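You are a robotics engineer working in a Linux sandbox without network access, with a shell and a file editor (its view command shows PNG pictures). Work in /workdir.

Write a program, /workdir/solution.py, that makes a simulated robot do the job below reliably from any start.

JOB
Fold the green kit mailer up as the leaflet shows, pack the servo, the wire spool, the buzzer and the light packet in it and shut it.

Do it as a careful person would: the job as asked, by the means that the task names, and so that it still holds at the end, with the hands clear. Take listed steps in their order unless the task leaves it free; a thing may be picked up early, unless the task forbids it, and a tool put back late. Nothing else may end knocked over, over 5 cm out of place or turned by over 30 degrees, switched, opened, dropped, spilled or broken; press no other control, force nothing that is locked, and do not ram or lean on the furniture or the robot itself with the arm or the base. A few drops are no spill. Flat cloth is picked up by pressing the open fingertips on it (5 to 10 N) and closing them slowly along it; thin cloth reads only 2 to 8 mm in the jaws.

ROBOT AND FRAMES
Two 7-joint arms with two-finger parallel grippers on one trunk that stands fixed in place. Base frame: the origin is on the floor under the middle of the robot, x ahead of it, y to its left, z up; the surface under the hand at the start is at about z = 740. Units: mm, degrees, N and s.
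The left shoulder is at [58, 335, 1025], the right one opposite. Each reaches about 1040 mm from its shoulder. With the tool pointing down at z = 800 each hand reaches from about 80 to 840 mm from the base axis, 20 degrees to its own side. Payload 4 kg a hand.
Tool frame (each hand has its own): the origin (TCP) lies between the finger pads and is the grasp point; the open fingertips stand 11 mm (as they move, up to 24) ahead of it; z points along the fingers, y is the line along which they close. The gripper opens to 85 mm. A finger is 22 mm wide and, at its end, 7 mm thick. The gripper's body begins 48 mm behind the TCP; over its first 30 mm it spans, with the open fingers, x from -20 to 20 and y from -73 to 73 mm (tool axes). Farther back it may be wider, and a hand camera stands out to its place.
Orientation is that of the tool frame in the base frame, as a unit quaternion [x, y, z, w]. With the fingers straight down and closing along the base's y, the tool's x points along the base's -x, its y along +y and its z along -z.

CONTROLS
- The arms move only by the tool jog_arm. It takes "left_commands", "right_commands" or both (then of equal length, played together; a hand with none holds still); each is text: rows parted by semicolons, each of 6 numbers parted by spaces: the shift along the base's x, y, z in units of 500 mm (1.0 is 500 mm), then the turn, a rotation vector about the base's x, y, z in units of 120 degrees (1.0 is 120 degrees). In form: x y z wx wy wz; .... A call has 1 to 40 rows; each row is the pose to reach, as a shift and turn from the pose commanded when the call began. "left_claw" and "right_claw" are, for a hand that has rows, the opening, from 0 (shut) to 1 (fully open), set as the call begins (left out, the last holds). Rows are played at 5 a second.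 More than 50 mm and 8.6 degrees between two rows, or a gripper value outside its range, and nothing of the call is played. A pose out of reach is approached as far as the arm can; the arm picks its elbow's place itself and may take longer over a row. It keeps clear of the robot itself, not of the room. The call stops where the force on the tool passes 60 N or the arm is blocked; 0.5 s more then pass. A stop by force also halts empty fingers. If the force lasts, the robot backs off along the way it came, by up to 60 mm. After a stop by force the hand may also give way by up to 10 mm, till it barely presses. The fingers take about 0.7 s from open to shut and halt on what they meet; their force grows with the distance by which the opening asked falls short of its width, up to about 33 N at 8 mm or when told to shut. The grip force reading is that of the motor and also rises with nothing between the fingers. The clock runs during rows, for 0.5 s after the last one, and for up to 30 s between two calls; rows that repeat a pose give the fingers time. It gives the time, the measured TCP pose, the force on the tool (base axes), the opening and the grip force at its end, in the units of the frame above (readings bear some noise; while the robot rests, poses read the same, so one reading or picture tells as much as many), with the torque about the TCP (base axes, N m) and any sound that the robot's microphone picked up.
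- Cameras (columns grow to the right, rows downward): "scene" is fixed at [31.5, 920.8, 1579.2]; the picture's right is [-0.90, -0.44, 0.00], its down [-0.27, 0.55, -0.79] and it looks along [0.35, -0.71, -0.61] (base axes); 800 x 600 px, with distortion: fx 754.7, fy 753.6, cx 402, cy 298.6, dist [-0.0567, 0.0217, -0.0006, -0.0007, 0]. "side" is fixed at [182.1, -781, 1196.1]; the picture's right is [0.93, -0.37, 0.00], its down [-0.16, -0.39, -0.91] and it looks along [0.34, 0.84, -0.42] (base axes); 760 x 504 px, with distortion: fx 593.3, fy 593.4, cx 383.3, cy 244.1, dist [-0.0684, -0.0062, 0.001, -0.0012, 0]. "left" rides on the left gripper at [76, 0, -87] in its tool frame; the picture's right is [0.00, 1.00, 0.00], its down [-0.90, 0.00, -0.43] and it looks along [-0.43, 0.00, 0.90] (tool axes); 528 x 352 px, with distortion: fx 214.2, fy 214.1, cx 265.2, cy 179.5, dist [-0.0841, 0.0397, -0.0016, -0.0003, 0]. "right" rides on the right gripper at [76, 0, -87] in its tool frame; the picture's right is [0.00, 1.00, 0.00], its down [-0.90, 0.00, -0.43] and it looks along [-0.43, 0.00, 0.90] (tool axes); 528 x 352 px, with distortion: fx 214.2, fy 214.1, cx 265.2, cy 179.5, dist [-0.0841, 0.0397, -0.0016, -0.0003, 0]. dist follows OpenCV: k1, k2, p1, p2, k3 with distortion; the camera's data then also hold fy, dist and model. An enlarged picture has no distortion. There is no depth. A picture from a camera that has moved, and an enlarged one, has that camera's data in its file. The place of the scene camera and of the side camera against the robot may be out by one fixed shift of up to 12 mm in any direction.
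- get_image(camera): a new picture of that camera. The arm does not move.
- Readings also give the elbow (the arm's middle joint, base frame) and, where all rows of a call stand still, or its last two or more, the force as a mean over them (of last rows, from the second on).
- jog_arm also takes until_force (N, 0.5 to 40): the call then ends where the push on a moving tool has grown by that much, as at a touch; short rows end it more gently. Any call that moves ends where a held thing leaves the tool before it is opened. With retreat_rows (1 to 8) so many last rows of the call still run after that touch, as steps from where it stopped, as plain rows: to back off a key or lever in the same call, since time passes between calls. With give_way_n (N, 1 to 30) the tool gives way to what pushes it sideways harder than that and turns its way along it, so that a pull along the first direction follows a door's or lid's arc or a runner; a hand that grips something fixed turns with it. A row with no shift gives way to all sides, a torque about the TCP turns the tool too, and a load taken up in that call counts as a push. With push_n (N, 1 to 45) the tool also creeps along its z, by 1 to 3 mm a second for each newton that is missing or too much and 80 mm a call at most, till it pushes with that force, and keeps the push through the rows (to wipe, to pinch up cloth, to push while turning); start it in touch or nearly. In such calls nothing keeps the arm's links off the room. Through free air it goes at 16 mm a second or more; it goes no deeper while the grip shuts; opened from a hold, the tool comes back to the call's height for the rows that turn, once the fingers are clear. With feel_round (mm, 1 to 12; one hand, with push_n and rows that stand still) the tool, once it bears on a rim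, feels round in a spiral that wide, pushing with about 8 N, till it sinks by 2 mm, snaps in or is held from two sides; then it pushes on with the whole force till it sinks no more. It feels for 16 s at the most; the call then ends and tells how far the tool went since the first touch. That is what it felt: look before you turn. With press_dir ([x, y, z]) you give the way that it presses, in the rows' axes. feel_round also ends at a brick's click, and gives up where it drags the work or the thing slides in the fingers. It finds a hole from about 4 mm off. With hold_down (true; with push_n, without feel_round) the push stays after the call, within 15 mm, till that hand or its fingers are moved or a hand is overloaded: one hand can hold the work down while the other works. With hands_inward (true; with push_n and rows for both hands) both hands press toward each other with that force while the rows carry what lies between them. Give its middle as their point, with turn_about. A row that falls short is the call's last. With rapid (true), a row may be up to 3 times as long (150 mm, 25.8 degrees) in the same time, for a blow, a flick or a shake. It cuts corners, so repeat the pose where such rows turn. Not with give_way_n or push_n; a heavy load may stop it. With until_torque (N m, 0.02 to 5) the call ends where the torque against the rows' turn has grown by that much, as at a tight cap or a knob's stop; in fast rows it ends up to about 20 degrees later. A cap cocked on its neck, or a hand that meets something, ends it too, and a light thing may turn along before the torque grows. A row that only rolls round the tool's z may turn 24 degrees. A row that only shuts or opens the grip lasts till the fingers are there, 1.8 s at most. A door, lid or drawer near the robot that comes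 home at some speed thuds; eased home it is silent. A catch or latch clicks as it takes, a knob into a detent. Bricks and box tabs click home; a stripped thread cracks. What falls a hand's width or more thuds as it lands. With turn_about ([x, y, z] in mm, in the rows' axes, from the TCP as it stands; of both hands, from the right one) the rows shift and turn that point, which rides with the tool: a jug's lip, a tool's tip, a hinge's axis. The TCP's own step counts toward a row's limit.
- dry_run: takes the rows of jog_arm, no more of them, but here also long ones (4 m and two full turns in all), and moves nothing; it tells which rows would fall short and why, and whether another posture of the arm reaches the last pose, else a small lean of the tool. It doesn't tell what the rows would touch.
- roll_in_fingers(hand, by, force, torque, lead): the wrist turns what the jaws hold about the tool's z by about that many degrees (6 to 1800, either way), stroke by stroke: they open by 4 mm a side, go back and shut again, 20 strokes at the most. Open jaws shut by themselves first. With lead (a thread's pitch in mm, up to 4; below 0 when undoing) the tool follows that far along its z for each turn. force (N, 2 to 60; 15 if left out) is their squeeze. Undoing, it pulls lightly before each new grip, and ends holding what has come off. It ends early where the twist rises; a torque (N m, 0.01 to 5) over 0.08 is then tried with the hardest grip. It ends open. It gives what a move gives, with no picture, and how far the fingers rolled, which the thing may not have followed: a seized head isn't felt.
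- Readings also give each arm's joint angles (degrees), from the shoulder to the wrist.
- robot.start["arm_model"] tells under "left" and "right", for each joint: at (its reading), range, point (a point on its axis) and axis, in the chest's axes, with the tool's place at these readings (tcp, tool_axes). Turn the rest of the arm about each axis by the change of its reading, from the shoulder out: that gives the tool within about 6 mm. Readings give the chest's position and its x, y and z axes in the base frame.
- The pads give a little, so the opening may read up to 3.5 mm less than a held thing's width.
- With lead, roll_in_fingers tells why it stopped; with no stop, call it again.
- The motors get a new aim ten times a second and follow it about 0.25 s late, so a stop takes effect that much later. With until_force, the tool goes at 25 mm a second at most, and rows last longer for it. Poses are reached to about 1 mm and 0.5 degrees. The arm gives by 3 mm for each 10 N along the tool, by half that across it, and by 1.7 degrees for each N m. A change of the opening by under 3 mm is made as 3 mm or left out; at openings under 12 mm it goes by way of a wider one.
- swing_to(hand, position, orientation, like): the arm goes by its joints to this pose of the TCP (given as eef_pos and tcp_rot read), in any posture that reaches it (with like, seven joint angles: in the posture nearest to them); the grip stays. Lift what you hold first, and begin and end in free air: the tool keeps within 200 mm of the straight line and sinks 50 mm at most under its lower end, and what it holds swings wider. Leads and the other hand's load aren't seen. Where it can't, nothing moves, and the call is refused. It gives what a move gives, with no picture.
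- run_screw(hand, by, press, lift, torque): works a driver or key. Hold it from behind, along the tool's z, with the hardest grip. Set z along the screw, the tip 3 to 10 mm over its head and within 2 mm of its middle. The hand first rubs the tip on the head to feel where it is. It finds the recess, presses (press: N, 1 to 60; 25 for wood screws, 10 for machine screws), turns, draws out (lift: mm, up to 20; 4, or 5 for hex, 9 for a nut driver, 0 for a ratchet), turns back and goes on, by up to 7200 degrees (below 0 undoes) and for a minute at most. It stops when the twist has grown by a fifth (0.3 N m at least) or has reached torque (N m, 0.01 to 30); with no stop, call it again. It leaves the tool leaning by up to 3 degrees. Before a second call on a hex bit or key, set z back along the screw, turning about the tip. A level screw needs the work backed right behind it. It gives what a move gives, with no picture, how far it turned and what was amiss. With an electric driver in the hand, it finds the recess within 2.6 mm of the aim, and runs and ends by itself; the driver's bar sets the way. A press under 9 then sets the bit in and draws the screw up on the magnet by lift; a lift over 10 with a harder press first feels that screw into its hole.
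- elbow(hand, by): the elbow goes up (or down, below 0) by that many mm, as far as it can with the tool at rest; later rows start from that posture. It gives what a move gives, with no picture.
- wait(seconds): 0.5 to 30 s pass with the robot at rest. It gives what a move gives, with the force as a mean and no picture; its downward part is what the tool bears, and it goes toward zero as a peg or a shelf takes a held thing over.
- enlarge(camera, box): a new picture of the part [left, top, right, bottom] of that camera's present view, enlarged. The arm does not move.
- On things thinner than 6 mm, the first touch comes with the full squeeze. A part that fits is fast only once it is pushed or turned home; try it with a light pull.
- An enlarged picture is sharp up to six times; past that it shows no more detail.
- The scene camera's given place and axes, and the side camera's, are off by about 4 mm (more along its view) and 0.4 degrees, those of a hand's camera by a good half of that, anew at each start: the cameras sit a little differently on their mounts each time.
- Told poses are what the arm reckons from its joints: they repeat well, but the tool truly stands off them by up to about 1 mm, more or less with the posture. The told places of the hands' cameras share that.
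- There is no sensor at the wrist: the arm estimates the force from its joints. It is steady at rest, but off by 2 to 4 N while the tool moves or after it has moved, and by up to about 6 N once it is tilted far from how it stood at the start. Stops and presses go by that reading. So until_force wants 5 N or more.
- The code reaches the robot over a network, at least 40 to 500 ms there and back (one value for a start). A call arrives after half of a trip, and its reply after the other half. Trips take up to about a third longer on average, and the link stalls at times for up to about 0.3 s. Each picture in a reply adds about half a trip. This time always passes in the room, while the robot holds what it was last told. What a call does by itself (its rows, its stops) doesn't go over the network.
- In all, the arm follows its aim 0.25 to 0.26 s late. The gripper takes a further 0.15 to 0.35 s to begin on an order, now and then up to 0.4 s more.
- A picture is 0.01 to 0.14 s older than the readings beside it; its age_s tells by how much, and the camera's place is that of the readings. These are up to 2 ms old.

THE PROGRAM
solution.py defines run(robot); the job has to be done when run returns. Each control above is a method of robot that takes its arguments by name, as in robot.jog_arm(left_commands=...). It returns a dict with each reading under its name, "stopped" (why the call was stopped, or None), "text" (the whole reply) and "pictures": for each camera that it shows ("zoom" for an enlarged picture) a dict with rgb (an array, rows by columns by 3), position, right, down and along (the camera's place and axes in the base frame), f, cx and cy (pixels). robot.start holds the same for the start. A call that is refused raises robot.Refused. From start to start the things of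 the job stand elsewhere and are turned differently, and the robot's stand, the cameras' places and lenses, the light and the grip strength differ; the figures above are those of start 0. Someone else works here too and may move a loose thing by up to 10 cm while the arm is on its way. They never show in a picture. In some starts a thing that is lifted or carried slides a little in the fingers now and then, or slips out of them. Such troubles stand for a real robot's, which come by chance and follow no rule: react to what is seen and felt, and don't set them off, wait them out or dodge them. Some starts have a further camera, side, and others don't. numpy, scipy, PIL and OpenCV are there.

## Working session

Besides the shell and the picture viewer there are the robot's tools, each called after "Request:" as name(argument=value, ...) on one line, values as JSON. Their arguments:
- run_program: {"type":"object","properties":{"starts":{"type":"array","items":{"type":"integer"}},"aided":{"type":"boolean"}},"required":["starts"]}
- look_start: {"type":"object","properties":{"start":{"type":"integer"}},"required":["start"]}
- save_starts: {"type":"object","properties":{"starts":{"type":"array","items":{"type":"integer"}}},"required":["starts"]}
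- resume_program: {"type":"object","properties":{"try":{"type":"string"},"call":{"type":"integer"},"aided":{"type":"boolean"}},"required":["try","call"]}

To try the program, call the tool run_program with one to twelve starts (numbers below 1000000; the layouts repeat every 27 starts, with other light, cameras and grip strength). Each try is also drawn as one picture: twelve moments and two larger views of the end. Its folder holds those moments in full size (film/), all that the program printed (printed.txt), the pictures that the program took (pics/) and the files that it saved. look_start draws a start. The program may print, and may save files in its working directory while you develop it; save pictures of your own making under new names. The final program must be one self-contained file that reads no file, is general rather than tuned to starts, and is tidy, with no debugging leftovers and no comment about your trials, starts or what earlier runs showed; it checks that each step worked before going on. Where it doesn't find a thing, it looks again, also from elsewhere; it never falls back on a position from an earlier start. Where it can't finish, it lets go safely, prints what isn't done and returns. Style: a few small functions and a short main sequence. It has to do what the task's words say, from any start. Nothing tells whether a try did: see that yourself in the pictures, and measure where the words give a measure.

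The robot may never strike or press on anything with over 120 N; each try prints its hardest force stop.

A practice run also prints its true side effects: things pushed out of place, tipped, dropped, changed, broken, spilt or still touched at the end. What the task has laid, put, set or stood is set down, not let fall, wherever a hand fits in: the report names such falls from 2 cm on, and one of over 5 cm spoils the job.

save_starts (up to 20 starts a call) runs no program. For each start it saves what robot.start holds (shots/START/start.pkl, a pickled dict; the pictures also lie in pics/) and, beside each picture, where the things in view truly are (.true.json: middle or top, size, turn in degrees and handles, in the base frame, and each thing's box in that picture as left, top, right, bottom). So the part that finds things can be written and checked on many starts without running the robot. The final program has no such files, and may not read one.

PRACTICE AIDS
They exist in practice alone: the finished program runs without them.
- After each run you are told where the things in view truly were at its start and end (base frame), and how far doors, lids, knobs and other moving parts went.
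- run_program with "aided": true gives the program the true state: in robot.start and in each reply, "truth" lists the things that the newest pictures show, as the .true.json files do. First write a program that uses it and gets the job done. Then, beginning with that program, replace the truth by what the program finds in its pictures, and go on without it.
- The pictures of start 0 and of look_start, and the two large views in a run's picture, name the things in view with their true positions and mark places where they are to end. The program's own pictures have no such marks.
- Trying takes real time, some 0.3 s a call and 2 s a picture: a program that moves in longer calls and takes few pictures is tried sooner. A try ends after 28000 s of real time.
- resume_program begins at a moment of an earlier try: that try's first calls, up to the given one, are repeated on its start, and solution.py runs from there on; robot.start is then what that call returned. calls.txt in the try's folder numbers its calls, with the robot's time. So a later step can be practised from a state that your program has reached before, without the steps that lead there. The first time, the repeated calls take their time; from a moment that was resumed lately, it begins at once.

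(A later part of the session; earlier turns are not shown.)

```bash
cd /workdir && wc -l src/*.py && cat src/c_steps.py
```

```text
  229 src/a_motion.py
   55 src/aided.py
  339 src/b_vision.py
  795 src/c_steps.py
   71 src/dev.py
 1489 total
# ---------------------------------------------------------------- common moves

PARK = vec(-10, 255, 160)                   # beside the box, clear of the raised lid
VIEW = np.r_[PARK, 0, 35, 0]                # there, with the camera on the box
VIEW_POSTURE = [-58, 54, -80, 116, 30, 50, 146]


def travel(hand, pose, gap=None, height=150):
    """Rise, cross over and stop above `pose`."""
    now = hand.pose()
    pose = np.r_[pose, now[len(pose):]]
    over = np.r_[pose[:2], max(height, pose[2]), pose[3:]]
    start = vec(*now[:2], max(over[2], now[2]))
    hand.go(start, start, over, over, pose, gap=gap, fast=True)


def park(*hands, angles=VIEW[3:], gap=None):
    """Go out to the side, and undo any drift of the elbow there."""
    def way(now):
        return vec(now[0], max(PARK[1], now[1]), max(now[2], 60)), PARK, np.r_[PARK, angles]

    hands[0].rig.go({hand: way(hand.pose()) for hand in hands}, gap, fast=True)
    for hand in hands:
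        if angles[0] == 0 and abs(hand.reading('joint angles')[2] - VIEW_POSTURE[2]) > 15:
            hand.swing(VIEW_POSTURE)


def withdraw(hand, distance):
    """Waypoints that draw the hand back along its fingers."""
    now = hand.pose(actual=True)
    along = tool_axes(now[3:])[2]
    return now[:3] - along * 6, now[:3] - along * distance


def let_go(rig):
    """Take the holding hand away, tilted clear of the lid."""
    hand, rig.holder = rig.holder, None
    if hand:
        now = hand.pose(actual=True)
        along = tool_axes(now[3:])[2]
        hand.go(now[:3] - along * 6, *[now - np.r_[along * far + AHEAD * 12, 0, 0, 6] for far in (60, 105)])
        park(hand)


def retreat(rig):
    """Let go of everything and get both hands clear."""
    rig.holder = None
    for hand in sorted(rig.hands, key=Hand.force):
        for _ in range(3):
            hand.aim = hand.measured()
            now = hand.pose()
            with suppress(Failed, rig.robot.Refused):
                if now[1] < 250 or now[2] < 150:
                    hand.go(now, now, now, gap=hand.gap() + 14)
                    hand.go(*withdraw(hand, 110))
                park(hand)
                break


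def press(hand, pose, depth, gap, height=150, swerve=0):
    """Come in along the fingers until they touch at `pose`, then bear down by `depth`.

    Until it is low, the hand stays `swerve` degrees nearer to the robot, away from the lid.
    """
    along = tool_axes(pose[3:])[2]

    def back(distance):
        return np.r_[pose[:3] - along * distance, pose[3:]] - swerve * distance / 70 * vec(2, 0, 0, 0, 0, 1)

    travel(hand, back(70), gap, height)
    if pose[3] <= 180 and hand.reading('joint angles')[2] > -10:
        hand.swing([10, 45, -45, 100, 30, 50, 115 - pose[3]])
    down = np.r_[(along * [0.55, 0.55, 0] - UP) * depth, 0, 0, 0]
    hand.go(back(12), back(2), pose + down / 2, pose + down, pose + down)
    if hand.force() < depth:
        raise Failed('the %s hand found nothing to hold down' % hand.name)


def hold(hand, u, w, angles, gap, depth, height=150, swerve=0):
    """Pin flat card to the table with the fingertips."""
    x, y, z = tool_axes(angles)
    lift = CARD + abs(x[2]) * 11 + abs(y[2]) * (5 + gap / 2)
    press(hand, np.r_[vec(u, w, lift) + z * shortening(gap), angles], depth, gap, height, swerve)


def see_held(hand):
    """Look at the mailer once the other hand has it, which is only right if the mailer has stayed put."""
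    before = hand.rig.place
    see(hand)
    if np.linalg.norm(hand.rig.place - before) > 15:
        raise Failed('the mailer has moved')


def insist(hand, tries):
    """Make up for the arm's give, so that the finger really gets to where it was sent."""
    goal = hand.pose()[:3]
    for _ in range(tries):
        missing = goal - hand.pose(actual=True)[:3]
        if np.linalg.norm(missing) < 2 or hand.force() > 32:
            return
        further = hand.pose()[:3] + 0.8 * missing
        hand.go(further, further, step=4)


def lies_at(rig, x):
    return np.all(abs(rig.place - [x, 0, 0]) < [9, 20, 4])


def slide(rig, x, u, w):
    """Slide the mailer to x, square before the robot, with a fingertip of each hand on its flat sides."""
    hands = rig.hands
    above = vec(u, w, max(hand.pose()[2] for hand in hands), 0, 0, 12)
    rig.go({hand: (above, above, vec(u, w, 30), vec(u, w, 30)) for hand in hands}, gap=0, fast=True)
    rig.go({hand: [vec(u, w, z) for z in (14, 6, -2, -2)] for hand in hands})
    shift, turn = rig.to_box(vec(x, 0, TABLE)) * 1.18, -rig.place[2] * 1.18     # the fingers creep on the card
    parts = np.linspace(0, 1, int(max(abs(turn) / 2, np.linalg.norm(shift) / 9)) + 2)[1:]

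    def finger(hand, part):
        turned = turn * part ** 1.5
        point = shift * part + about('z', turned).apply([u, w * hand.side, -2])
        return np.r_[point * [1, hand.side, 1], hand.side * turned]

    rig.go({hand: [finger(hand, part) for part in (*parts, 1)] for hand in hands})
    rig.go({hand: (finger(hand, 1)[:3] + UP * 10, finger(hand, 1)[:3] + UP * 74) for hand in hands})
    rig.place = vec(x, 0, 0)
    rig.state.update(zip(PLACE, rig.place))
    park(*hands)
    see(*hands)
    return lies_at(rig, x)


def pry(hand, edge, top, rest, preload=9, height=70):
    """Lift a flat panel by its cut edge with one finger pad, so that it stays a little off the table.

    edge(angle, out, up) is the hand's pose at the edge. Returns the table's height as the finger felt it.
    """
    for _ in range(4):
        travel(hand, edge(0, 9, 25), 85, height)
        hand.go(*[edge(0, 9, z) for z in (10, 3, -2, -2)])
        level = hand.pose(actual=True)[2] - edge(0, 0, 0)[2] - 0.5
        hand.go(edge(0, 4, level - 1.5), edge(0, -preload, level - 1.5), edge(0, -preload, level - 4.5),
                edge(0, -preload, level - 4.5), step=4)
        hand.go(*[edge(angle, -preload, level) for angle in np.linspace(0, top, 9)])
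        note(hand.rig, 'pried')  #dev
        if np.linalg.norm(hand.give()[:2]) > 1.7:
            back = [edge(angle, -preload, level) for angle in np.linspace(top, rest, 5)[1:]]
            hand.go(*back, edge(rest, 0, level), edge(rest, 10, level))
            return level
        hand.go(edge(top, 5, 15))
        preload += 1
    raise Failed('a panel could not be lifted off the table')


# ---------------------------------------------------------------- front and back walls

def past_upright(angle):
    """Where a fingertip, level with the hinge's axis at 0, bears on a wall that is bent past upright."""
    reach = np.interp(angle, (90, 125, 158), (51, 56, 48))
    return HINGE + reach * cos(angle) + CARD / 2 * sin(angle) + 11, reach * sin(angle) - CARD / 2 * cos(angle)


def overbend(hand, on_wall):
    """Bend a wall far enough that it springs back to upright."""
    hand.go(*[on_wall(angle) for angle in (90, 100, 110, 120, 130, 137, 143, 149, 153, 153)])
    insist(hand, 3)
    note(hand.rig, 'overbent')  #dev
    hand.rig.wait(5)
    hand.go(*[on_wall(angle) for angle in (145, 130, 115, 100, 90, 80)])


def raise_front(rig):
    holder, hand, w = rig.left, rig.right, 25
    hold(holder, 14, 15, (180, 0, 25), 85, 17)
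    see_held(hand)
    rig.expect(front=rig.state['front'])

    def edge(angle, out, up):
        point = vec(-HINGE - (WALL + out) * cos(angle), w, (WALL + out) * sin(angle) + up)
        return pad_at(point, (90, 0, -2.5), 85, -AHEAD)

    def under(angle):
        reach = WALL - np.interp(angle, (20, 45), (6, 3))
        return vec(-HINGE - reach * cos(angle) - 12.4, w, max(3, WALL * sin(angle) - 12))

    def on_wall(angle):
        u, z = past_upright(angle)
        return vec(-u, w, z)

    if rig.state['front'] < 12:
        hand.go(vec(-80, 200, 130, 90, 0, 0), fast=True)
        pry(hand, edge, 35, 12)
        hand.go(edge(12, 10, 40), vec(-142, w, 45, 0, 0, -8), gap=0)
    else:
        hand.go(vec(-142, 200, 130, 0, 0, -8), vec(-142, w, 100), vec(-142, w, 45), gap=0)
    hand.go(vec(-140, w, 3), *[under(angle) for angle in (13, 20, 28, 36, 45, 55, 65, 77, 90)], step=12)
    overbend(hand, on_wall)
    hand.go(vec(-95, w, 55), vec(-95, w, 100), vec(-70, 200, 130))
    park(hand)
    holder.go(*withdraw(holder, 130))
    rig.expect(front=90, left_front_ear=-27, right_front_ear=-27)
    see(hand)
    return rig.state['front'] > 70


def lift_lid(rig):
    """Raise the back wall by the lid's wing, with the wing's far edge between the open fingers."""
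    holder, hand = rig.left, rig.right
    hold(holder, -8, -15, (0, 0, -12), 85, 16, height=125)
    see_held(hand)
    rig.expect(back=rig.state['back'], lid=rig.state['lid'])

    def wing(angle, out, up, deep=0, sag=None):
        slope = angle + (np.interp(angle, (0, 30, 90, 130), (0, 13, 13, 5)) if sag is None else sag)
        u, z = HINGE + WALL * cos(angle) + 92.5 * cos(slope), WALL * sin(angle) + 92.5 * sin(slope) + up
        deep = deep and np.interp(angle, (9, 40, 90, 125), (deep, 20, 20, 55))
        yaw = np.interp(angle, (0, 35, 80), (110, 106, 90))
        if slope < 90:
            point = vec(u, 114, z - deep) + vec(sin(yaw), -cos(yaw), 0) * out
        else:
            point = vec(u - deep * cos(slope), np.interp(angle, (90, 125), (114, 104)), z - deep * sin(slope))
        return pad_at(point, (yaw, np.interp(angle, (40, 80), (0.9, 15)), 2.4), 85, AHEAD)

    def fork(angle, sag=None, out=None):
        return wing(angle, np.interp(angle, (25, 55), (-4, 0)) if out is None else out, level, 15, sag)

    hand.go(vec(120, 230, 130, 110, 0, 0), fast=True)
    level = pry(hand, wing, 35, 9, preload=6, height=100)
    hand.go(fork(9, 0, 8), fork(9, 0, 1), fork(9, 0), fork(9, 0),
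            *[fork(angle, min(13, (angle - 9) * 0.8)) for angle in range(12, 41, 4)],
            *[fork(angle) for angle in range(45, 71, 5)])
    note(rig, '70')  #dev
    lowered = [fork(60, 10), fork(50, 6), fork(42, 3), fork(34, 0)]
    hand.go(*lowered, fork(34, 0, 5))
    holder.go(*withdraw(holder, 90), vec(-30, 100, 100), vec(-20, 203, 100, 0, 0, 0))
    hold(holder, 0, 203, (270, 8, 0), 60, 16, height=100)
    note(rig, 'switched')  #dev
    hand.go(*lowered[::-1], *[fork(angle) for angle in (70, 78, 86, 94, 102, 110, 118, 126, 133, 133)])
    note(rig, '133')  #dev
    hand.go(*[fork(angle) for angle in (120, 108, 96, 84, 72, 62)], wing(62, 0, 50), vec(150, 230, 200))


def raise_back(rig):
    holder, hand = rig.left, rig.right
    if rig.state['back'] < 40:
        lift_lid(rig)
        park(hand, gap=0)
        rig.expect(back=58, lid=-8, flap=0, left_back_ear=-15, right_back_ear=-15)
    else:
        park(*rig.hands, gap=0)
        hold(holder, 0, 203, (270, 8, 0), 60, 16, height=100)
    see(hand)
    if rig.state['back'] < 40:
        raise Failed('the back wall does not stay up')

    def on_wall(angle):
        u, z = past_upright(angle)
        return vec(u, 30, z, 180, 0, np.interp(angle, (95, 135), (24, 8)))

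    hand.go(vec(165, 240, 130, 180, 0, 24), fast=True)
    hand.go(vec(165, 30, 55), vec(130, 30, 50), vec(100, 30, 50), on_wall(80))
    overbend(hand, on_wall)
    hand.go(vec(110, 30, 55), vec(120, 260, 80))
    holder.go(*withdraw(holder, 110))
    park(*rig.hands)
    rig.expect(back=91, lid=0, left_back_ear=-35, right_back_ear=-35)
    see(*rig.hands)
    return rig.state['back'] > 72


def centre(rig):
    """Bring the mailer out to where the hands reach its sides."""
    return lies_at(rig, BENCH[0]) or slide(rig, BENCH[0], -12, 195)


# ---------------------------------------------------------------- ears and side walls

def work_side(hand):
    """See to it that the other hand holds the floor down, and look at the mailer."""
    rig, other = hand.rig, hand.rig.other(hand)
    if rig.holder is not other:
        let_go(rig)
        see(*rig.hands)
        park(other, angles=(270, 12, -6), gap=0)
        hold(other, -9, 50, (270, 12, 0), 0, 14, height=100, swerve=6)
        rig.holder = other
        see_held(hand)


def sweep(hand, hinge, end, start, top, dwell):
    """Push a panel that swings on an upright crease from `start` to `top` degrees with a leaning finger."""
    def finger(angle, out=0):
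        along, normal = vec(-end * sin(angle), cos(angle), 0), vec(end * cos(angle), sin(angle), 0)
        standoff = CARD / 2 + out + abs(normal[0]) * 11 + abs(normal[1]) * 4.2
        tilt = np.interp(angle, (90, 150), (0, -8)) if hinge[2] > WALL else 0
        return np.r_[hinge + along * np.interp(angle, (45, 100), (41, 36)) + normal * standoff, 0, 56, tilt]

    first = finger(start, 8)
    behind = first + [end * 28, 25, 10, 0, 0, 0]
    clear = behind + [0, 60, 50, 0, 0, 0]
    hand.go(vec(hand.pose()[0], *clear[1:]), clear, gap=0, fast=True)
    hand.go(behind, first, *[finger(angle) for angle in np.arange(start, top, 12)], finger(top))
    note(hand.rig, 'swept')  #dev
    hand.rig.wait(dwell)
    away = finger(60)[:3] + [0, 75, 50]
    hand.go(*[finger(angle) for angle in np.arange(top - 15, 60, -15)], finger(60), away)


def fold_ears(hand):
    work_side(hand)
    for end, ear in (-1, 'front_ear'), (1, 'back_ear'):
        if hand.angle(ear) < 50:
            sweep(hand, vec(end * 58.5, 95, 21), end, -42, 147, 3)
    park(hand)
    hand.expect(front_ear=83, back_ear=83)
    see(hand)
    return min(hand.angle('front_ear'), hand.angle('back_ear')) > 50


def raise_side(hand):
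    """Pry the inner wall off the table, get a finger under it and swing the side up."""
    work_side(hand)
    hand.expect(outer_wall=hand.angle('outer_wall'), inner_wall=hand.angle('inner_wall'))

    def edge(angle, out, up):
        return pad_at(vec(0, 165 + (WALL + out) * cos(angle), (WALL + out) * sin(angle) + up), (0, 2.5, 0), 85, OUT)

    def under(w, z, tilt=0):
        return pad_at(vec(0, w, z), (0, 45, tilt), 85, OUT)

    def arc(angle):
        reach = np.interp(angle, (60, 112), (109, 104))
        return under(98.5 + reach * cos(angle), 1.4 + reach * sin(angle), np.interp(angle, (30, 70), (0, -8)))

    if hand.angle('outer_wall') < 8:
        pry(hand, edge, 42, 15, preload=7, height=100)
        hand.go(edge(15, 14, 10))
    hand.go(under(245, 25), under(240, 7), under(226, 7), under(217, 7), under(208, 8), gap=85)
    hand.go(*[arc(angle) for angle in (*range(8, 49, 6), *range(49, 113, 7))])
    note(hand.rig, 'side')  #dev
    hand.go(*[arc(angle) for angle in range(105, 41, -9)], under(215, 110), under(235, 120))
    park(hand)
    hand.expect(outer_wall=43, wall_top=12, inner_wall=9)
    see(hand)
    return hand.angle('outer_wall') > 25


def roll(hand):
    """Curl the inner wall over with the inner finger, squeeze it upright and drag it down till its tabs click."""
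    def over(w, z):
        return pad_at(vec(0, w, z), (0, 45, -8), 62, -OUT)

    def astride(z, lean, gap, tilt=-8):
        return pad_at(vec(0, 100.5, z), (0, lean, tilt), gap, OUT)

    hand.go(over(200, 130), over(200, 110), over(190, 88), gap=62)
< truncated lines 363-445 >
... part where it was last, in the box, and then all over the table."""
    rig = hand.rig
    u, w, _ = rig.to_box(part.place) * [1, hand.side, 1]
    stands = [(vec(u, w, 130, 0, 0, 0), part.place, 130)]
    if walls_up(rig) and w < 220:
        stands = [(vec(min(u, 0), max(w, 150), 130, 0, 0, 0), part.place, 130), (LOOK_IN, rig.place, 80)]
    for pose, centre, radius in stands[::-1 if in_box(rig, part) else 1]:
        travel(hand, pose, 0 if pose is LOOK_IN else 85, pose[2])
        if spot(rig, [look(hand)], part, centre, radius):
            return
    park(hand)
    survey(rig)
    seen = spot_anywhere(rig, part)
    park(*rig.hands)
    raise Failed('the %s %s' % (part.name, 'has moved' if seen else 'is not seen'))


def grip_pose(point, yaw, tilt):
    """Pose with the jaws along `yaw` and the hand tilted about that line."""
    angles = (about('z', yaw) * about('y', tilt)).as_euler('zyx', degrees=True)
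    return np.r_[point, yaw + (angles[0] - yaw + 180) % 360 - 180, -angles[2], angles[1]]


def clear_of_box(pose, gap):
    x, y, z = tool_axes(pose[3:])
    balls = np.array(finger_balls(gap) + WRIST_BALLS)
    centres = pose[:3] + balls[:, :3] @ [x, y, -z]
    return all(np.all(np.linalg.norm(centres - np.clip(centres, low, high), axis=1) > balls[:, 3])
               for low, high in OBSTACLES)


def plan_grip(hand, part, any_way, near=60):
    """The grip that the part is packed with, or else any in reach, as (pose, tilt, width); or None.

    Of the two ways round, the one whose yaw is nearer to `near` is taken.
    """
    rig = hand.rig
    point, inside = rig.to_box(part.place) * [1, hand.side, 1], in_box(rig, part)
    along = hand.side * (part.yaw - rig.place[2]) + 90
    ways = [(yaw, part.length) for yaw in (0, 90, 45, 135)] if part.round else [(along, part.length)]
    ways += [(along + 90, part.width)] * (any_way and not part.round)
    for tilt in (0, 14, -14, 24, -24, 35, -35) if any_way else [part.tilt]:
        for yaw, width in ways:
            low = 4 + 11 * abs(sin(tilt)) - shortening(width) + CARD * inside
            pose = grip_pose(point + UP * low, near + (yaw - near + 90) % 180 - 90, tilt)
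            if inside:
                free = abs(pose[3]) < 30 and abs(point[1]) < 46 and point[0] < 20 - part.tilt
            else:
                free = not walls_up(rig) or clear_of_box(pose, width + 20)
            if free and hand.reaches(pose):
                return pose, tilt, width
    return None


def grasp(hand, part, any_way):
    """Close the fingers on a part, after a last look from close by. Returns the grip as from `plan_grip`."""
    def short_of(pose, distance):
        return pose - np.r_[tool_axes(pose[3:])[2] * distance, 0, 0, 0]

    rig = hand.rig
    inside, grip = in_box(rig, part), plan_grip(hand, part, any_way)
    if not grip:
        raise Failed('the %s cannot be gripped where it lies' % part.name)
    travel(hand, short_of(grip[0], 60), grip[2] + (12 if inside else 20), 110)
    if not inside:
        expected = part.place
        if not spot(rig, [look(hand)], part, expected, 130, 0.16) or np.linalg.norm(part.place - expected) > 15:
            raise Failed('the %s has moved' % part.name)
        closer = plan_grip(hand, part, any_way, grip[0][3])
        grip = closer if closer and closer[1:] == grip[1:] else grip
    hand.go(*[short_of(grip[0], distance) for distance in (42, 22, 9, 0, 0)])
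    hand.go(*[grip[0]] * 4, gap=part.width - 18)
    if not part.width - 10 < hand.gap() < grip[2] + 8:
        raise Failed('the fingers missed the %s' % part.name)
    return grip


def carry(hand, part, target, any_way=False):
    """Pick a part up and set it down at `target` (u, w) with the jaws along w.

    The part travels low, and rises only to pass the rim of the box.
    """
    rig = hand.rig
    outside, inwards = not in_box(rig, part), target[1] < 95
    start, tilt, _ = grasp(hand, part, any_way)
    low, least = 38, part.width - 10
    end = grip_pose(vec(*target, start[2] + CARD * (outside and inwards) + 0.3), 0, tilt)
    over = np.r_[(end[:3] - tool_axes(end[3:])[2] * 20 * inwards)[:2], 78 if inwards and outside else low, end[3:]]
    way = [vec(start[0], max(start[1], 220), low)] * int(outside and walls_up(rig))
    if inwards and outside:
        way += [np.r_[over[0], max(start[1], 220), low, end[3:]], vec(over[0], 185, low), vec(over[0], 165, over[2])]
    kept = hand.go(start[:3] + UP * 10, vec(*start[:2], low), *way, over, over, carrying=least)
    kept = kept and hand.go(end[:3] + UP * 25, end[:3] + UP * 8, end, end, carrying=least)
    now = hand.pose()
    part.place = rig.to_base(now[:3] * [1, hand.side, 0])
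    hand.go(now, now, now, gap=hand.gap() + 9)
    hand.go(now[:3] + UP * 25, vec(*(over if kept else now)[:2], max(110, now[2] + 25)))
    note(rig, part.name)  #dev
    if not kept:
        raise Failed('the %s slipped' % part.name)


def set_aside(hand, part):
    """Move a part to a bare spot beside the mailer."""
    rig = hand.rig
    view = [view for view in rig.overview if view.name == hand.name][-1]

    def cost(place):
        patch = cv2.GaussianBlur(view.plan(view.rgb, rig.state, place, 48, 0), (0, 0), 3)
        crowded = any(np.linalg.norm(other.place - place) < 95 for other in rig.parts if other is not part)
        return np.ptp(patch, axis=(0, 1)).max() / view.white + crowded + np.linalg.norm(place - part.place) / 1500

    place = min((vec(x, y * hand.side, TABLE) for x in range(470, 651, 30) for y in (355, 395, 435)), key=cost)
    carry(hand, part, rig.to_box(place)[:2] * [1, hand.side], any_way=True)


def nearer_hand(rig, part):
    return rig.left if part.place[1] > 0 else rig.right


def make_room(rig, part):
    """Move a part out of the space that the mailer and the hands need."""
    def out_of_the_way():
        x, y, _ = part.place
        return abs(y) > (320 if x < 600 else 230) and plan_grip(hand, part, False)

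    hand = nearer_hand(rig, part)
    if not out_of_the_way():
        find(hand, part)
        set_aside(hand, part)
        find(hand, part)
    return out_of_the_way()


def square(rig):
    """Slide the flat blank to where both hands reach its walls.

    The finger that pries the front wall must land on the table, or else pass well outside its edge.
    """
    rig.place, edge = vec(*[rig.state[key] for key in PLACE]), table_edge(rig, rig.overview[:2])
    log('E', 0, 'edge', edge)  #dev
    return slide(rig, np.clip(edge + (146 if edge < 260 else 84), 325, 440), 0, 150)


def steady_box(hand):
    """See to it that the other hand presses on top of a side wall, clear of the lid, and look at the mailer."""
    rig, other = hand.rig, hand.rig.other(hand)
    if rig.holder is not other:
        see(*rig.hands)
        press(other, pad_at(vec(-15, 97, 66), (0, 30, 0), 85, -OUT), 13, 85, 130)
        rig.holder = other
        see_held(hand)


def drag(hand, part):
    """Slide a part that lies too near a wall for the jaws towards its place, with the fingertips on its top."""
    def on_top(point, up):
        tilt = np.interp(point[0], (-25, 26), (-4, -17))
        return vec(*point, CARD + part.height + 11 * sin(-tilt) + up, 0, 0, tilt)

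    rig = hand.rig
    middle = rig.to_box(part.place)[:2] * [1, hand.side]
    start = np.clip(middle, (-36, -58), (30, 58))
    end = start + vec(*part.target) * [1, hand.side] - middle
    park(hand, gap=0)
    steady_box(hand)
    travel(hand, on_top(start, 60), 0, 110)
    hand.go(on_top(start, 8), on_top(start, -3), on_top(start, -3), on_top(end, -3), on_top(end, 8), step=8)
    note(rig, part.name)  #dev
    hand.go(on_top(end, 90))
    let_go(rig)
    part.place = rig.to_base(vec(*part.target, 0))


def pack(rig, part):
    """Put a part in its place in the box, and see from above that it lies there."""
    let_go(rig)
    rig.expect(False, front=90, back=90)
    hand = nearer_hand(rig, part)
    see(hand)
    find(hand, part)
    if not plan_grip(hand, part, False):
        (drag if in_box(rig, part) else set_aside)(hand, part)
        find(hand, part)
    carry(hand, part, vec(*part.target) * [1, hand.side])
    find(hand, part)
    park(hand)
    return np.all(abs(rig.to_box(part.place)[:2] - part.target) < [6, 12])


# ---------------------------------------------------------------- the lid

def pinch_front(hand):
    """Take hold of the front wall, so that the box cannot turn."""
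    grip = vec(-HINGE - 1.5, 4, 38, 90, 10, 0)
    hand.go(np.r_[PARK, grip[3:]], grip + [0, 20, 122, 0, 0, 0], gap=30, fast=True)
    hand.go(grip[:3] + [0, 8, 45], grip, grip)
    hand.go(*[grip] * 4, gap=0)
    hand.go(*[grip[:3] - UP * 6] * 2)


def lid_point(lean, along=LID):
    """A point on the lid when it leans forward of upright by `lean`."""
    return vec(HINGE - along * sin(lean), 0, CARD / 2 + WALL + along * cos(lean))


def fold_wing(hand):
    rig, holder = hand.rig, hand.rig.other(hand)
    see(*rig.hands)
    pinch_front(holder)
    see_held(hand)
    hand.expect(wing=92)
    sweep(hand, lid_point(rig.state['lid'], 46) + OUT * 86.5, 1, -8, 168, 4)
    park(hand)
    holder.go(*[holder.pose()] * 3, gap=30)
    holder.go(*withdraw(holder, 140))
    park(holder)
    see(*rig.hands)
    return hand.angle('wing') > 75


def crease_flap(hand):
    """Pinch the tuck flap from above and bend it forward."""
    rig = hand.rig
    steady_box(hand)
    start = rig.state['lid']

    def pinch(lean, flap, along=21):
        return np.r_[lid_point(lean) + vec(-along * sin(flap), 20, along * cos(flap)), 90, 0, -flap]

    high = pinch(start, start, 85)
    hand.go(vec(*PARK[:2], high[2]), np.r_[high[0], 200, high[2:]], high, high, gap=45, fast=True)
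    hand.go(pinch(start, start, 45), pinch(start, start))
    hand.go(*[pinch(start, start)] * 4, gap=0)
    bend = [pinch(start + (-18 - start) * part, start + (62 - start) * part) for part in np.linspace(0, 1, 12)]
    hand.go(*bend)
    note(rig, 'creased')  #dev
    hand.go(*[pinch(-18 + 12 * part, 62 - 24 * part) for part in np.linspace(0, 1, 4)])
    clear = pinch(-6, 38, 85)
    hand.go(*[pinch(-6, 38)] * 3, clear, np.r_[clear[:5], 0], gap=45)
    park(hand)
    rig.expect(flap=41)
    see(hand)
    return rig.state['flap'] > 25


def reopen_lid(hand):
    """Get a finger under the flap of a half shut lid, and bend the lid back until it stays upright."""
    rig = hand.rig
    start, flap = rig.state['lid'], rig.state['flap']

    def under(lean, out=0, w=62):
        heading = lean + flap
        normal = vec(cos(heading), 0, sin(heading))
        point = lid_point(lean) + 36 * vec(-sin(heading), 0, cos(heading)) - normal * (13 + out) + OUT * w
        return np.r_[point, 0, 56, 0]

    hand.go(under(start, 14, 150), under(start, 14, 150), gap=0, fast=True)
    hand.go(under(start, 14), *[under(lean) for lean in np.linspace(start, -42, 14)], step=20)
    note(rig, 'reopened')  #dev
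    rig.wait(3)
    hand.go(*[under(lean) for lean in (-28, -14, 0, 12)], under(12, 0, 150))
    park(hand)
    rig.expect(lid=0)
    see(hand)


def shut_lid(hand):
    """Steer the flap in behind the front wall with one finger; the other finger then presses the lid home."""
    rig, gap, w = hand.rig, 50, 0
    steady_box(hand)
    if rig.state['lid'] > 15:
        reopen_lid(hand)
    lean, flap = rig.state['lid'], rig.state['flap']

    def on_flap(lean, flap, out=0):
        heading = lean + flap
        tilt = np.interp(heading, (35, 105, 140, 165), (15, 0, -12, -16))
        normal = vec(cos(heading), 0, sin(heading))
        out += CARD / 2 + 7 * max(0, sin(90 - tilt - heading))
        point = lid_point(lean) + 38 * vec(-sin(heading), 0, cos(heading)) + normal * out + OUT * w
        return pad_at(point, (90, 0, tilt), gap, -AHEAD)

    def on_lid(lean, along, tilt):
        point = lid_point(lean, along) + vec(cos(lean), 0, sin(lean)) * CARD / 2 + OUT * w
        return pad_at(point, (90, 0, tilt), gap, AHEAD)

    high = on_flap(lean, flap, 10) + np.r_[UP * 50, 0, 0, 0]
    hand.go(vec(*PARK[:2], high[2]), np.r_[high[0], 200, high[2:]], high, high, gap=gap, fast=True)
    hand.go(on_flap(lean, flap, 10), on_flap(lean, flap), on_flap(lean + 15, flap + 8),
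            on_flap(24, flap + 20), on_flap(29, max(80, flap + 25)), step=8)
    note(rig, 'shutting')  #dev
    for angles in (36, 99), (46, 110), (53, 114), (59, 113), (65, 109):
        firm = on_flap(*angles) - np.r_[hand.give()[0], np.zeros(5)]
        hand.go(firm, firm, step=6)
        note(rig, 'shutting')  #dev
    peek(rig)  #dev
    if hand.force() > 14:
        raise Failed('the tuck flap has landed on the front wall')
    hand.go(on_lid(70, 66, -10), on_lid(78, 78, 0), step=5)
    note(rig, 'entered')  #dev
    hand.go(on_lid(85, 84, 0), on_lid(95, 85, 0), on_lid(95, 85, 0), step=5)
    note(rig, 'pressed')  #dev
    peek(rig)  #dev
    rig.wait(10)
    hand.go(*withdraw(hand, 120))
    park(hand)
    let_go(rig)
    rig.wait(5)
    rig.expect(lid=90, flap=88)
    see(*rig.hands)
    peek(rig)  #dev
    return rig.state['lid'] > 84


# ---------------------------------------------------------------- the job

def attempt(rig, step, *arguments):
    """Make a step until its own check says that it has worked."""
    for _ in range(6):
        try:
            if step(*arguments):
                return True
            log('!', '%.0f' % rig.reply['time_s'], 'CHECK FAILED', step.__name__)  #dev
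        except (Failed, rig.robot.Refused) as trouble:
            print('Trouble:', trouble)
            log('!', '%.0f' % rig.reply['time_s'], 'TROUBLE', step.__name__, trouble)  #dev
            retreat(rig)
    return False


def run(robot):
    rig = Rig(robot)
    begin(rig)  #dev
    left, right = rig.hands
    steps = [
        ('find the mailer and the parts', find_all, rig),
        *[('move the %s aside' % part.name, make_room, rig, part) for part in rig.parts],
        ('square the blank', square, rig),
        ('raise the front wall', raise_front, rig),
        ('raise the back wall', raise_back, rig),
        ('centre the mailer', centre, rig),
        *[('fold the %s ears in' % hand.name, fold_ears, hand) for hand in (right, left)],
        *[('raise the %s side' % hand.name, raise_side, hand) for hand in (left, right)],
        *[('roll the %s side in' % hand.name, roll_side, hand) for hand in (right, left)],
        *[('pack the %s' % part.name, pack, rig, part) for part in rig.parts],
        *[('bend the %s wing' % hand.name, fold_wing, hand) for hand in (left, right)],
        ('bend the tuck flap', crease_flap, right),
        ('shut the lid', shut_lid, right),
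    ]
    steps = select(rig, steps)  #dev
    for number, (what, step, *arguments) in enumerate(steps):
        checkpoint(rig, what)  #dev
        if not attempt(rig, step, *arguments):
            retreat(rig)
            print('Not done:', '; '.join(name for name, *_ in steps[number:]))
            return
    print('The mailer is folded, packed and shut.')
```

```bash
cd /workdir && cat src/a_motion.py; cat final.sh b.sh x_res.py x_drop.py tl.sh
```

```text
"""Fold the green kit mailer, pack the four parts and shut it.

Lengths are mm, angles degrees. The box frame has its origin on the table under the middle of the
mailer's floor, u towards the lid, v to the left and z up. Each hand works in its own mirror image
of that frame (w points to the hand's own side), so one routine serves both sides of the box.
"""
import re
from contextlib import suppress

import cv2
import numpy as np
from scipy.spatial.transform import Rotation

TABLE = 740.0
TIP = 24.0          # shut fingertips, ahead of the TCP
WRIST = 333.0       # middle of the wrist, behind them
SHOULDER = np.array([58.0, 335.0, 1025.0])
CARD = 2.7          # thickness of the card
HINGE = 56.5        # front and back creases, from the middle of the floor
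WALL = 63.5         # height of a wall
LID = 109.0         # depth of the lid
DOWN = Rotation.from_quat([0, 1, 0, 0])
ELBOW_OUT = [-20, 30, -50, 85, 24, 75, 146]     # posture that leaves the wrist room to turn inwards


class Failed(Exception):
    """A step could not be completed."""


def vec(*values):
    return np.array(values, float)


def sin(degrees):
    return np.sin(np.radians(degrees))


def cos(degrees):
    return np.cos(np.radians(degrees))


def about(axis, degrees):
    return Rotation.from_euler(axis, degrees, degrees=True)


AHEAD, OUT, UP = np.eye(3)
BENCH = vec(450, 0, 0)      # where both hands reach all round the box


# ---------------------------------------------------------------- moving the hands

def tool_axes(angles):
    """Tool x, y and z in a hand's frame for (yaw, lean to its own side, tilt away from the robot)."""
    yaw, lean, tilt = angles
    return (about('zyx', [yaw, tilt, -lean]) * DOWN).as_matrix().T


def shortening(gap):
    """How far the fingertips draw back as the jaws open."""
    return 13 * (gap / 85) ** 2.3


def pad_at(point, angles, gap, side):
    """Hand pose that puts the inner tip edge of the finger on `side` at `point`."""
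    _, y, z = tool_axes(angles)
    return np.r_[point - np.sign(y @ side) * y * gap / 2 + z * shortening(gap), angles]


def finger_balls(gap):
    """Balls that cover the fingers, each as (x, y, distance behind the shut tips, radius)."""
    def blend(back, near, far):
        return np.interp(back, (20, 86), (near, far))

    return [(0, side * blend(back, gap / 2 + 3, gap / 6 + 42), back + blend(back, shortening(gap), 0),
             blend(back, 15, 26)) for side in (-1, 1) for back in range(12, 90, 8)]


WRIST_BALLS = [(80, 0, 111, 30), *[(0, 0, back, 50) for back in range(140, 380, 25)]]


class Hand:
    """One arm. Its pose is (u, w, z, yaw, lean, tilt) of the shut fingertips."""

    def __init__(self, rig, name):
        self.rig, self.name = rig, name
        self.side = 1 if name == 'left' else -1
        self.yaw, self.clicks = 0.0, 0
        self.aim = self.measured()

    def reading(self, key):
        return self.rig.reply[self.name + '_' + key]

    def measured(self):
        return vec(*self.reading('eef_pos')), Rotation.from_quat(self.reading('tcp_rot'))

    def to_base(self, pose):
        turn = about('zyx', [self.side * pose[3], pose[5], -self.side * pose[4]])
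        turn = self.rig.turn * turn * DOWN
        return self.rig.to_base(pose[:3] * [1, self.side, 1]) - turn.apply([0, 0, TIP]), turn

    def pose(self, actual=False):
        place, turn = self.measured() if actual else self.aim
        tip = self.rig.to_box(place + turn.apply([0, 0, TIP])) * [1, self.side, 1]
        yaw, tilt, lean = (self.rig.turn.inv() * turn * DOWN.inv()).as_euler('zyx', degrees=True)
        yaw = self.yaw + (self.side * yaw - self.yaw + 180) % 360 - 180
        return np.r_[tip, yaw, -self.side * lean, tilt]

    def give(self):
        """How far the arm is pushed off its aim."""
        return (self.pose(actual=True) - self.pose())[:3]

    def force(self):
        return np.linalg.norm(self.reading('force'))

    def gap(self):
        return self.reading('finger_gap')

    def reaches(self, pose):
        """Whether the wrist is at a comfortable distance from the shoulder in this pose."""
        wrist = self.rig.to_base((pose[:3] - tool_axes(pose[3:])[2] * WRIST) * [1, self.side, 1])
        return 285 < np.linalg.norm(wrist - SHOULDER * [1, self.side, 1]) < 705

    def rows(self, way, step):
        """Cut waypoints into rows; a short waypoint keeps the angles that it leaves out."""
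        rows, last = [], self.pose()
        for point in way:
            point = np.r_[point, last[len(point):]]
            change = point - last
            count = max(np.linalg.norm(change[:3]) / step, np.abs(change[3:]).sum() / 8.3, 1)
            count = int(np.ceil(count - 1e-6))
            rows += [last + change * k / count for k in range(1, count + 1)]
            last = point
        return rows

    def text(self, rows):
        place, turn = self.aim
        steps = [np.r_[(p - place) / 500, (t * turn.inv()).as_rotvec(degrees=True) / 120]
                 for p, t in map(self.to_base, rows)]
        return ';'.join(' '.join('%.5f' % x for x in row) for row in steps)

    def swing(self, like, to=None):
        """Take the posture nearest to these joint angles, with the tool where it is or at `to`."""
        place, turn = to or self.aim
        try:
            self.rig.reply = self.rig.robot.swing_to(
                hand=self.name, position=list(place), orientation=list(turn.as_quat()), like=like)
        except self.rig.robot.Refused:
            return
        self.aim = self.measured()
        trace(self.rig, [self], None)  #dev

    def go(self, *way, gap=None, **options):
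        return self.rig.go({self: way}, gap, **options)

    def angle(self, panel):
        """The fold of a panel on this hand's side of the mailer."""
        return self.rig.state[self.name + '_' + panel]

    def expect(self, loose=True, **angles):
        self.rig.expect(loose, **{self.name + '_' + panel: angle for panel, angle in angles.items()})


class Rig:
    """The robot, and what is known of the mailer."""

    def __init__(self, robot):
        self.robot, self.reply = robot, robot.start
        self.place = BENCH                  # x, y and yaw of the frame that the hands work in
        self.state = {**dict.fromkeys([*PANELS, *MOUNTS], 0.0), **dict(zip(PLACE, BENCH))}
        self.loose = set()                  # creases whose angle has to be read from the pictures
        self.parts, self.overview = kit(), []
        self.holder = None                  # the hand that is pinning the mailer down
        self.hands = self.left, self.right = Hand(self, 'left'), Hand(self, 'right')

    @property
    def turn(self):
        return about('z', self.place[2])

    def to_base(self, point):
        return self.turn.apply(point) + [*self.place[:2], TABLE]

    def to_box(self, point):
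        return self.turn.inv().apply(np.subtract(point, [*self.place[:2], TABLE]))

    def other(self, hand):
        return self.right if hand is self.left else self.left

    def expect(self, loose=True, **angles):
        """Note the angles at which creases should now rest."""
        self.state.update(angles)
        self.loose = self.loose | set(angles) if loose else self.loose - set(angles)

    def wait(self, seconds):
        self.reply = self.robot.wait(seconds=seconds)

    def go(self, ways, gap=None, step=35, fast=False, carrying=-np.inf):
        """Play each hand's waypoints together. Returns False once the jaws read less than `carrying`."""
        rows = {hand: hand.rows(way, 65 if fast else step) for hand, way in ways.items()}
        count = max(map(len, rows.values()))
        rows = {hand: r + r[-1:] * (count - len(r)) for hand, r in rows.items()}
        call = {hand.name + '_commands': hand.text(r[:40]) for hand, r in rows.items()}
        if gap is not None:
            call.update({hand.name + '_claw': min(gap, 85) / 85 for hand in rows})
        self.reply = self.robot.jog_arm(**call, **({'rapid': True} if fast else {}))
        stopped, done = self.reply['stopped'], min(count, 40)
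        if stopped:
            found = re.search(r'stopped in row (\d+)', self.reply['text'])
            done = int(found[1]) if found else done
        rest = {hand: r[min(done, count - 1):] for hand, r in rows.items()}
        for hand in self.hands:
            if hand in rows:
                hand.aim, hand.yaw = hand.to_base(rows[hand][done - 1]), rows[hand][done - 1][3]
                hand.clicks += self.reply['text'].count('click')
            elif stopped:       # a stop slackens the hand that holds the box, too
                rest[hand] = [hand.pose()]
            short = hand.name + ' hand out of reach' in self.reply['text']
            astray = fast and hand in rows and hand.force() < 6 and np.linalg.norm(hand.give()) > 4
            if stopped or short or astray:
                hand.aim = hand.measured()
        trace(self, rows, stopped)  #dev
        if stopped and 'left the tool' not in self.reply['text']:
            raise Failed('the hand was stopped: %s' % stopped)
        if min(hand.gap() for hand in rows) < carrying:
            return False
        if stopped or done < count:
            return self.go(rest, None, step, fast, carrying)
        return True


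cd /workdir
python3 - <<'P'
import re
parts=[open('src/%s.py'%n).read() for n in ('a_motion','b_vision','c_steps')]
text='\n\n\n'.join('\n'.join(l for l in p.split('\n') if not l.endswith('#dev')).strip('\n') for p in parts)+'\n'
open('solution.py','w').write(text)
print(len(text.split('\n')),'lines; longest',max(map(len,text.split('\n'))))
P
grep -n -E "dev|log\(|note\(|open\(|truth|pickle" solution.py; date
cd /workdir; ./build.sh src/a_motion.py src/b_vision.py src/c_steps.py src/dev.py "$@"
def restore(rig, ck):
    c=pickle.load(open(ck,'rb'))
    rig.state,rig.loose,rig.place=c['state'],c['loose'],c['place']
    for h,k,(p,q,y) in zip(rig.hands,c['clicks'],c['hands']): h.clicks=k; h.aim=(p,Rotation.from_quat(q)); h.yaw=y
    for p,(a,b) in zip(rig.parts,c['parts']): p.place,p.yaw=a,b
    rig.holder=c['holder'] and getattr(rig,c['holder'])
    CAMS.update({k:{**p,'rgb':np.zeros(p['rgb'])} for k,p in c['cams'].items()})
    let_go(rig); survey(rig); park(*rig.hands)
_go=Hand.go; _carry=carry; CUR=[None]
def carry(hand, part, target, any_way=False):
    CUR[0]=part.name if target[1]<95 and not in_box(hand.rig,part) else None
    return _carry(hand,part,target,any_way)
def go(self,*way,gap=None,**o):
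    if 'carrying' in o and CUR[0] and DROPS.get(CUR[0]) and len(way)>4:
        w=DROPS[CUR[0]].pop(0); over=way[-1]
        _go(self,*way[:-2],np.r_[over[0],w,over[2:]],**o); now=self.pose(); g=self.gap()
        _go(self,now,now,now,now,gap=g+8); _go(self,np.r_[over[0],max(w-60,over[1]),over[2]+40],gap=25)
        f=truth(self.rig.reply).get(CUR[0]); log('D',CUR[0],w,f and (np.round(self.rig.to_box(f['centre'])),f['yaw'],f['tilt'])); peek(self.rig)
        return False
    return _go(self,*way,gap=gap,**o)
Hand.go=go
def select(rig, steps):
    restore(rig,'/workdir/runs/053_start5003/'+CK)
    k=[n for n,*_ in steps].index('pack the servo')
    return steps[k:k+NSTEPS]
# tl.sh RUNDIR pattern [width]: T and ! lines (or lines matching pattern)
grep -E "${2:-^[T!]}" /workdir/runs/$1/log.txt | sed 's/ j\[[^]]*\]//g; s/\.0\b//g; s/\[ */[/g; s/  */ /g; s/\. / /g; s/\.\]/]/g' | cut -c1-${3:-170}
```

```bash
cd /workdir && sed -n 355,450p src/c_steps.py; diff old/src_v1/c_steps.py src/c_steps.py | head -220
```

```text
    hand.go(over(200, 130), over(200, 110), over(190, 88), gap=62)
    hand.go(over(150, 90), over(130, 98), over(110, 103), over(88, 104), over(68, 99), astride(47, 45, 62), step=12)
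    for z, lean, gap in (44, 37, 57), (41.6, 28, 52), (38, 18, 47), (35, 8, 42), (30, 2, 36), (26, 0, 30), (26, 0, 22):
        hand.go(astride(z, lean, gap), astride(z, lean, gap), gap=gap)
    hand.go(*[astride(26, 0, 10)] * 5, gap=0)
    note(hand.rig, 'squeezed')  #dev
    hand.go(astride(11, 0, 10), step=3)
    for _ in range(4):
        if hand.clicks < 2:
            hand.go(*[astride(10, 0, 10, tilt) for tilt in (-11, -14, -11, -8, -5, -2, -5, -8)])
            note(hand.rig, 'dragged')  #dev
    hand.go(hand.pose(actual=True)[:3], step=5)
    hand.go(*[hand.pose()] * 4, gap=35)
    hand.go(*withdraw(hand, 80))


def roll_side(hand):
    """Roll the inner wall in and press the side home from above."""
    work_side(hand)
    if hand.clicks < 2:
        roll(hand)
    travel(hand, vec(0, 94, 90, 0, 0, -8), 0, 95)
    hand.go(vec(0, 94, 72), *[vec(0, 94, 57)] * 3, step=4)
    note(hand.rig, 'topped')  #dev
    hand.go(vec(0, 94, 110))
    park(hand)
    hand.expect(outer_wall=90, wall_top=90, inner_wall=90)
    see(hand)
    locked = hand.clicks > 0 and hand.angle('outer_wall') > 78
    if locked:
        hand.expect(False, outer_wall=90, wall_top=90, inner_wall=90, front_ear=90, back_ear=90)
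    return locked


# ---------------------------------------------------------------- the parts

LOOK_IN = vec(-45, 70, 110, 90, 12, 0)      # the camera is over the open box
OBSTACLES = (vec(-60, -101, 0), vec(60, 101, 67)), (vec(45, -141, 66), vec(70, 141, 232))   # box and lid


def survey(rig):
    """Look the whole table over from above with both hands."""
    def way(hand, tilt):
        return vec(*hand.pose()[:2], 330), *[vec(10, 220, 330, 0, 0, tilt)] * 2

    rig.overview = []
    for tilt in 15, -15:
        rig.go({hand: way(hand, tilt) for hand in rig.hands}, gap=0, fast=True)
        rig.overview += [look(hand) for hand in rig.hands]


def spot_anywhere(rig, part):
    return spot(rig, rig.overview, part, vec(500, 0), (290, 590))


def calibrate(rig):
    """Find how the hands' cameras sit on their mounts, from views of the flat blank from opposite sides."""
    fit(rig, rig.overview, MOUNTS)
    rig.place, views = vec(np.clip(rig.state['x'], 360, 430), np.clip(rig.state['y'], -50, 50), 0), []
    for pose in (100, 150, 260, 180, 0, 0), (100, 150, 120, 180, 0, 0), (-10, 150, 120, 0, 0, 0):
        rig.go({hand: [vec(*pose)] * 3 for hand in rig.hands}, fast=True)
        views += [look(hand) for hand in rig.hands]
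    fit(rig, rig.overview + views, MOUNTS, least=0.6)


def find_all(rig):
    for hand in rig.hands:
        if hand.reading('joint angles')[6] < 0:
            hand.swing(ELBOW_OUT, (vec(480, 260 * hand.side, 1020), DOWN))
    survey(rig)
    calibrate(rig)
    return all([spot_anywhere(rig, part) for part in rig.parts])


def walls_up(rig):
    return rig.state['back'] > 45


def in_box(rig, part):
    return walls_up(rig) and np.all(abs(rig.to_box(part.place)[:2]) < [HINGE, 95])


def find(hand, part):
    """Look for the part where it was last, in the box, and then all over the table."""
    rig = hand.rig
    u, w, _ = rig.to_box(part.place) * [1, hand.side, 1]
    stands = [(vec(u, w, 130, 0, 0, 0), part.place, 130)]
    if walls_up(rig) and w < 220:
        stands = [(vec(min(u, 0), max(w, 150), 130, 0, 0, 0), part.place, 130), (LOOK_IN, rig.place, 80)]
    for pose, centre, radius in stands[::-1 if in_box(rig, part) else 1]:
        travel(hand, pose, 0 if pose is LOOK_IN else 85, pose[2])
        if spot(rig, [look(hand)], part, centre, radius):
            return
    park(hand)
    survey(rig)
    seen = spot_anywhere(rig, part)
581a582,611
> def steady_box(hand):
>     """See to it that the other hand presses on top of a side wall, clear of the lid, and look at the mailer."""
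>     rig, other = hand.rig, hand.rig.other(hand)
>     if rig.holder is not other:
>         see(*rig.hands)
>         press(other, pad_at(vec(-15, 97, 66), (0, 30, 0), 85, -OUT), 13, 85, 130)
>         rig.holder = other
>         see_held(hand)
> 
> 
> def drag(hand, part):
>     """Slide a part that lies too near a wall for the jaws towards its place, with the fingertips on its top."""
>     def on_top(point, up):
>         tilt = np.interp(point[0], (-25, 26), (-4, -17))
>         return vec(*point, CARD + part.height + 11 * sin(-tilt) + up, 0, 0, tilt)
> 
>     rig = hand.rig
>     middle = rig.to_box(part.place)[:2] * [1, hand.side]
>     start = np.clip(middle, (-36, -58), (30, 58))
>     end = start + vec(*part.target) * [1, hand.side] - middle
>     park(hand, gap=0)
>     steady_box(hand)
>     travel(hand, on_top(start, 60), 0, 110)
>     hand.go(on_top(start, 8), on_top(start, -3), on_top(start, -3), on_top(end, -3), on_top(end, 8), step=8)
>     note(rig, part.name)  #dev
>     hand.go(on_top(end, 90))
>     let_go(rig)
>     part.place = rig.to_base(vec(*part.target, 0))
> 
> 
589,590c619,620
<     if not in_box(rig, part) and not plan_grip(hand, part, False):
<         set_aside(hand, part)
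---
>     if not plan_grip(hand, part, False):
>         (drag if in_box(rig, part) else set_aside)(hand, part)
609,618d638
< def work_lid(hand):
<     """See to it that the other hand presses on top of a side wall, clear of the lid, and look at the mailer."""
<     rig, other = hand.rig, hand.rig.other(hand)
<     if rig.holder is not other:
<         see(*rig.hands)
<         press(other, pad_at(vec(-15, 97, 66), (0, 30, 0), 85, -OUT), 13, 85, 130)
<         rig.holder = other
<         see_held(hand)
< 
< 
642c662
<     work_lid(hand)
---
>     steady_box(hand)
663a684,704
> def reopen_lid(hand):
>     """Get a finger under the flap of a half shut lid, and bend the lid back until it stays upright."""
>     rig = hand.rig
>     start, flap = rig.state['lid'], rig.state['flap']
> 
>     def under(lean, out=0, w=62):
>         heading = lean + flap
>         normal = vec(cos(heading), 0, sin(heading))
>         point = lid_point(lean) + 36 * vec(-sin(heading), 0, cos(heading)) - normal * (13 + out) + OUT * w
>         return np.r_[point, 0, 56, 0]
> 
>     hand.go(under(start, 14, 150), under(start, 14, 150), gap=0, fast=True)
>     hand.go(under(start, 14), *[under(lean) for lean in np.linspace(start, -42, 14)], step=20)
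>     note(rig, 'reopened')  #dev
>     rig.wait(3)
>     hand.go(*[under(lean) for lean in (-28, -14, 0, 12)], under(12, 0, 150))
>     park(hand)
>     rig.expect(lid=0)
>     see(hand)
> 
> 
666,667c707,710
<     rig, gap, w = hand.rig, 50, 20
<     work_lid(hand)
---
>     rig, gap, w = hand.rig, 50, 0
>     steady_box(hand)
>     if rig.state['lid'] > 15:
>         reopen_lid(hand)
684c727,728
<     hand.go(on_flap(lean, flap, 10), on_flap(lean, flap), on_flap(lean + 8, 60), on_flap(18, 84), step=8)
---
>     hand.go(on_flap(lean, flap, 10), on_flap(lean, flap), on_flap(lean + 15, flap + 8),
>             on_flap(24, flap + 20), on_flap(29, max(80, flap + 25)), step=8)
686c730
<     for angles in (34, 100), (46, 109), (53, 112), (59, 111), (64, 108):
---
>     for angles in (36, 99), (46, 110), (53, 114), (59, 113), (65, 109):
690a735,736
>     if hand.force() > 14:
>         raise Failed('the tuck flap has landed on the front wall')
```

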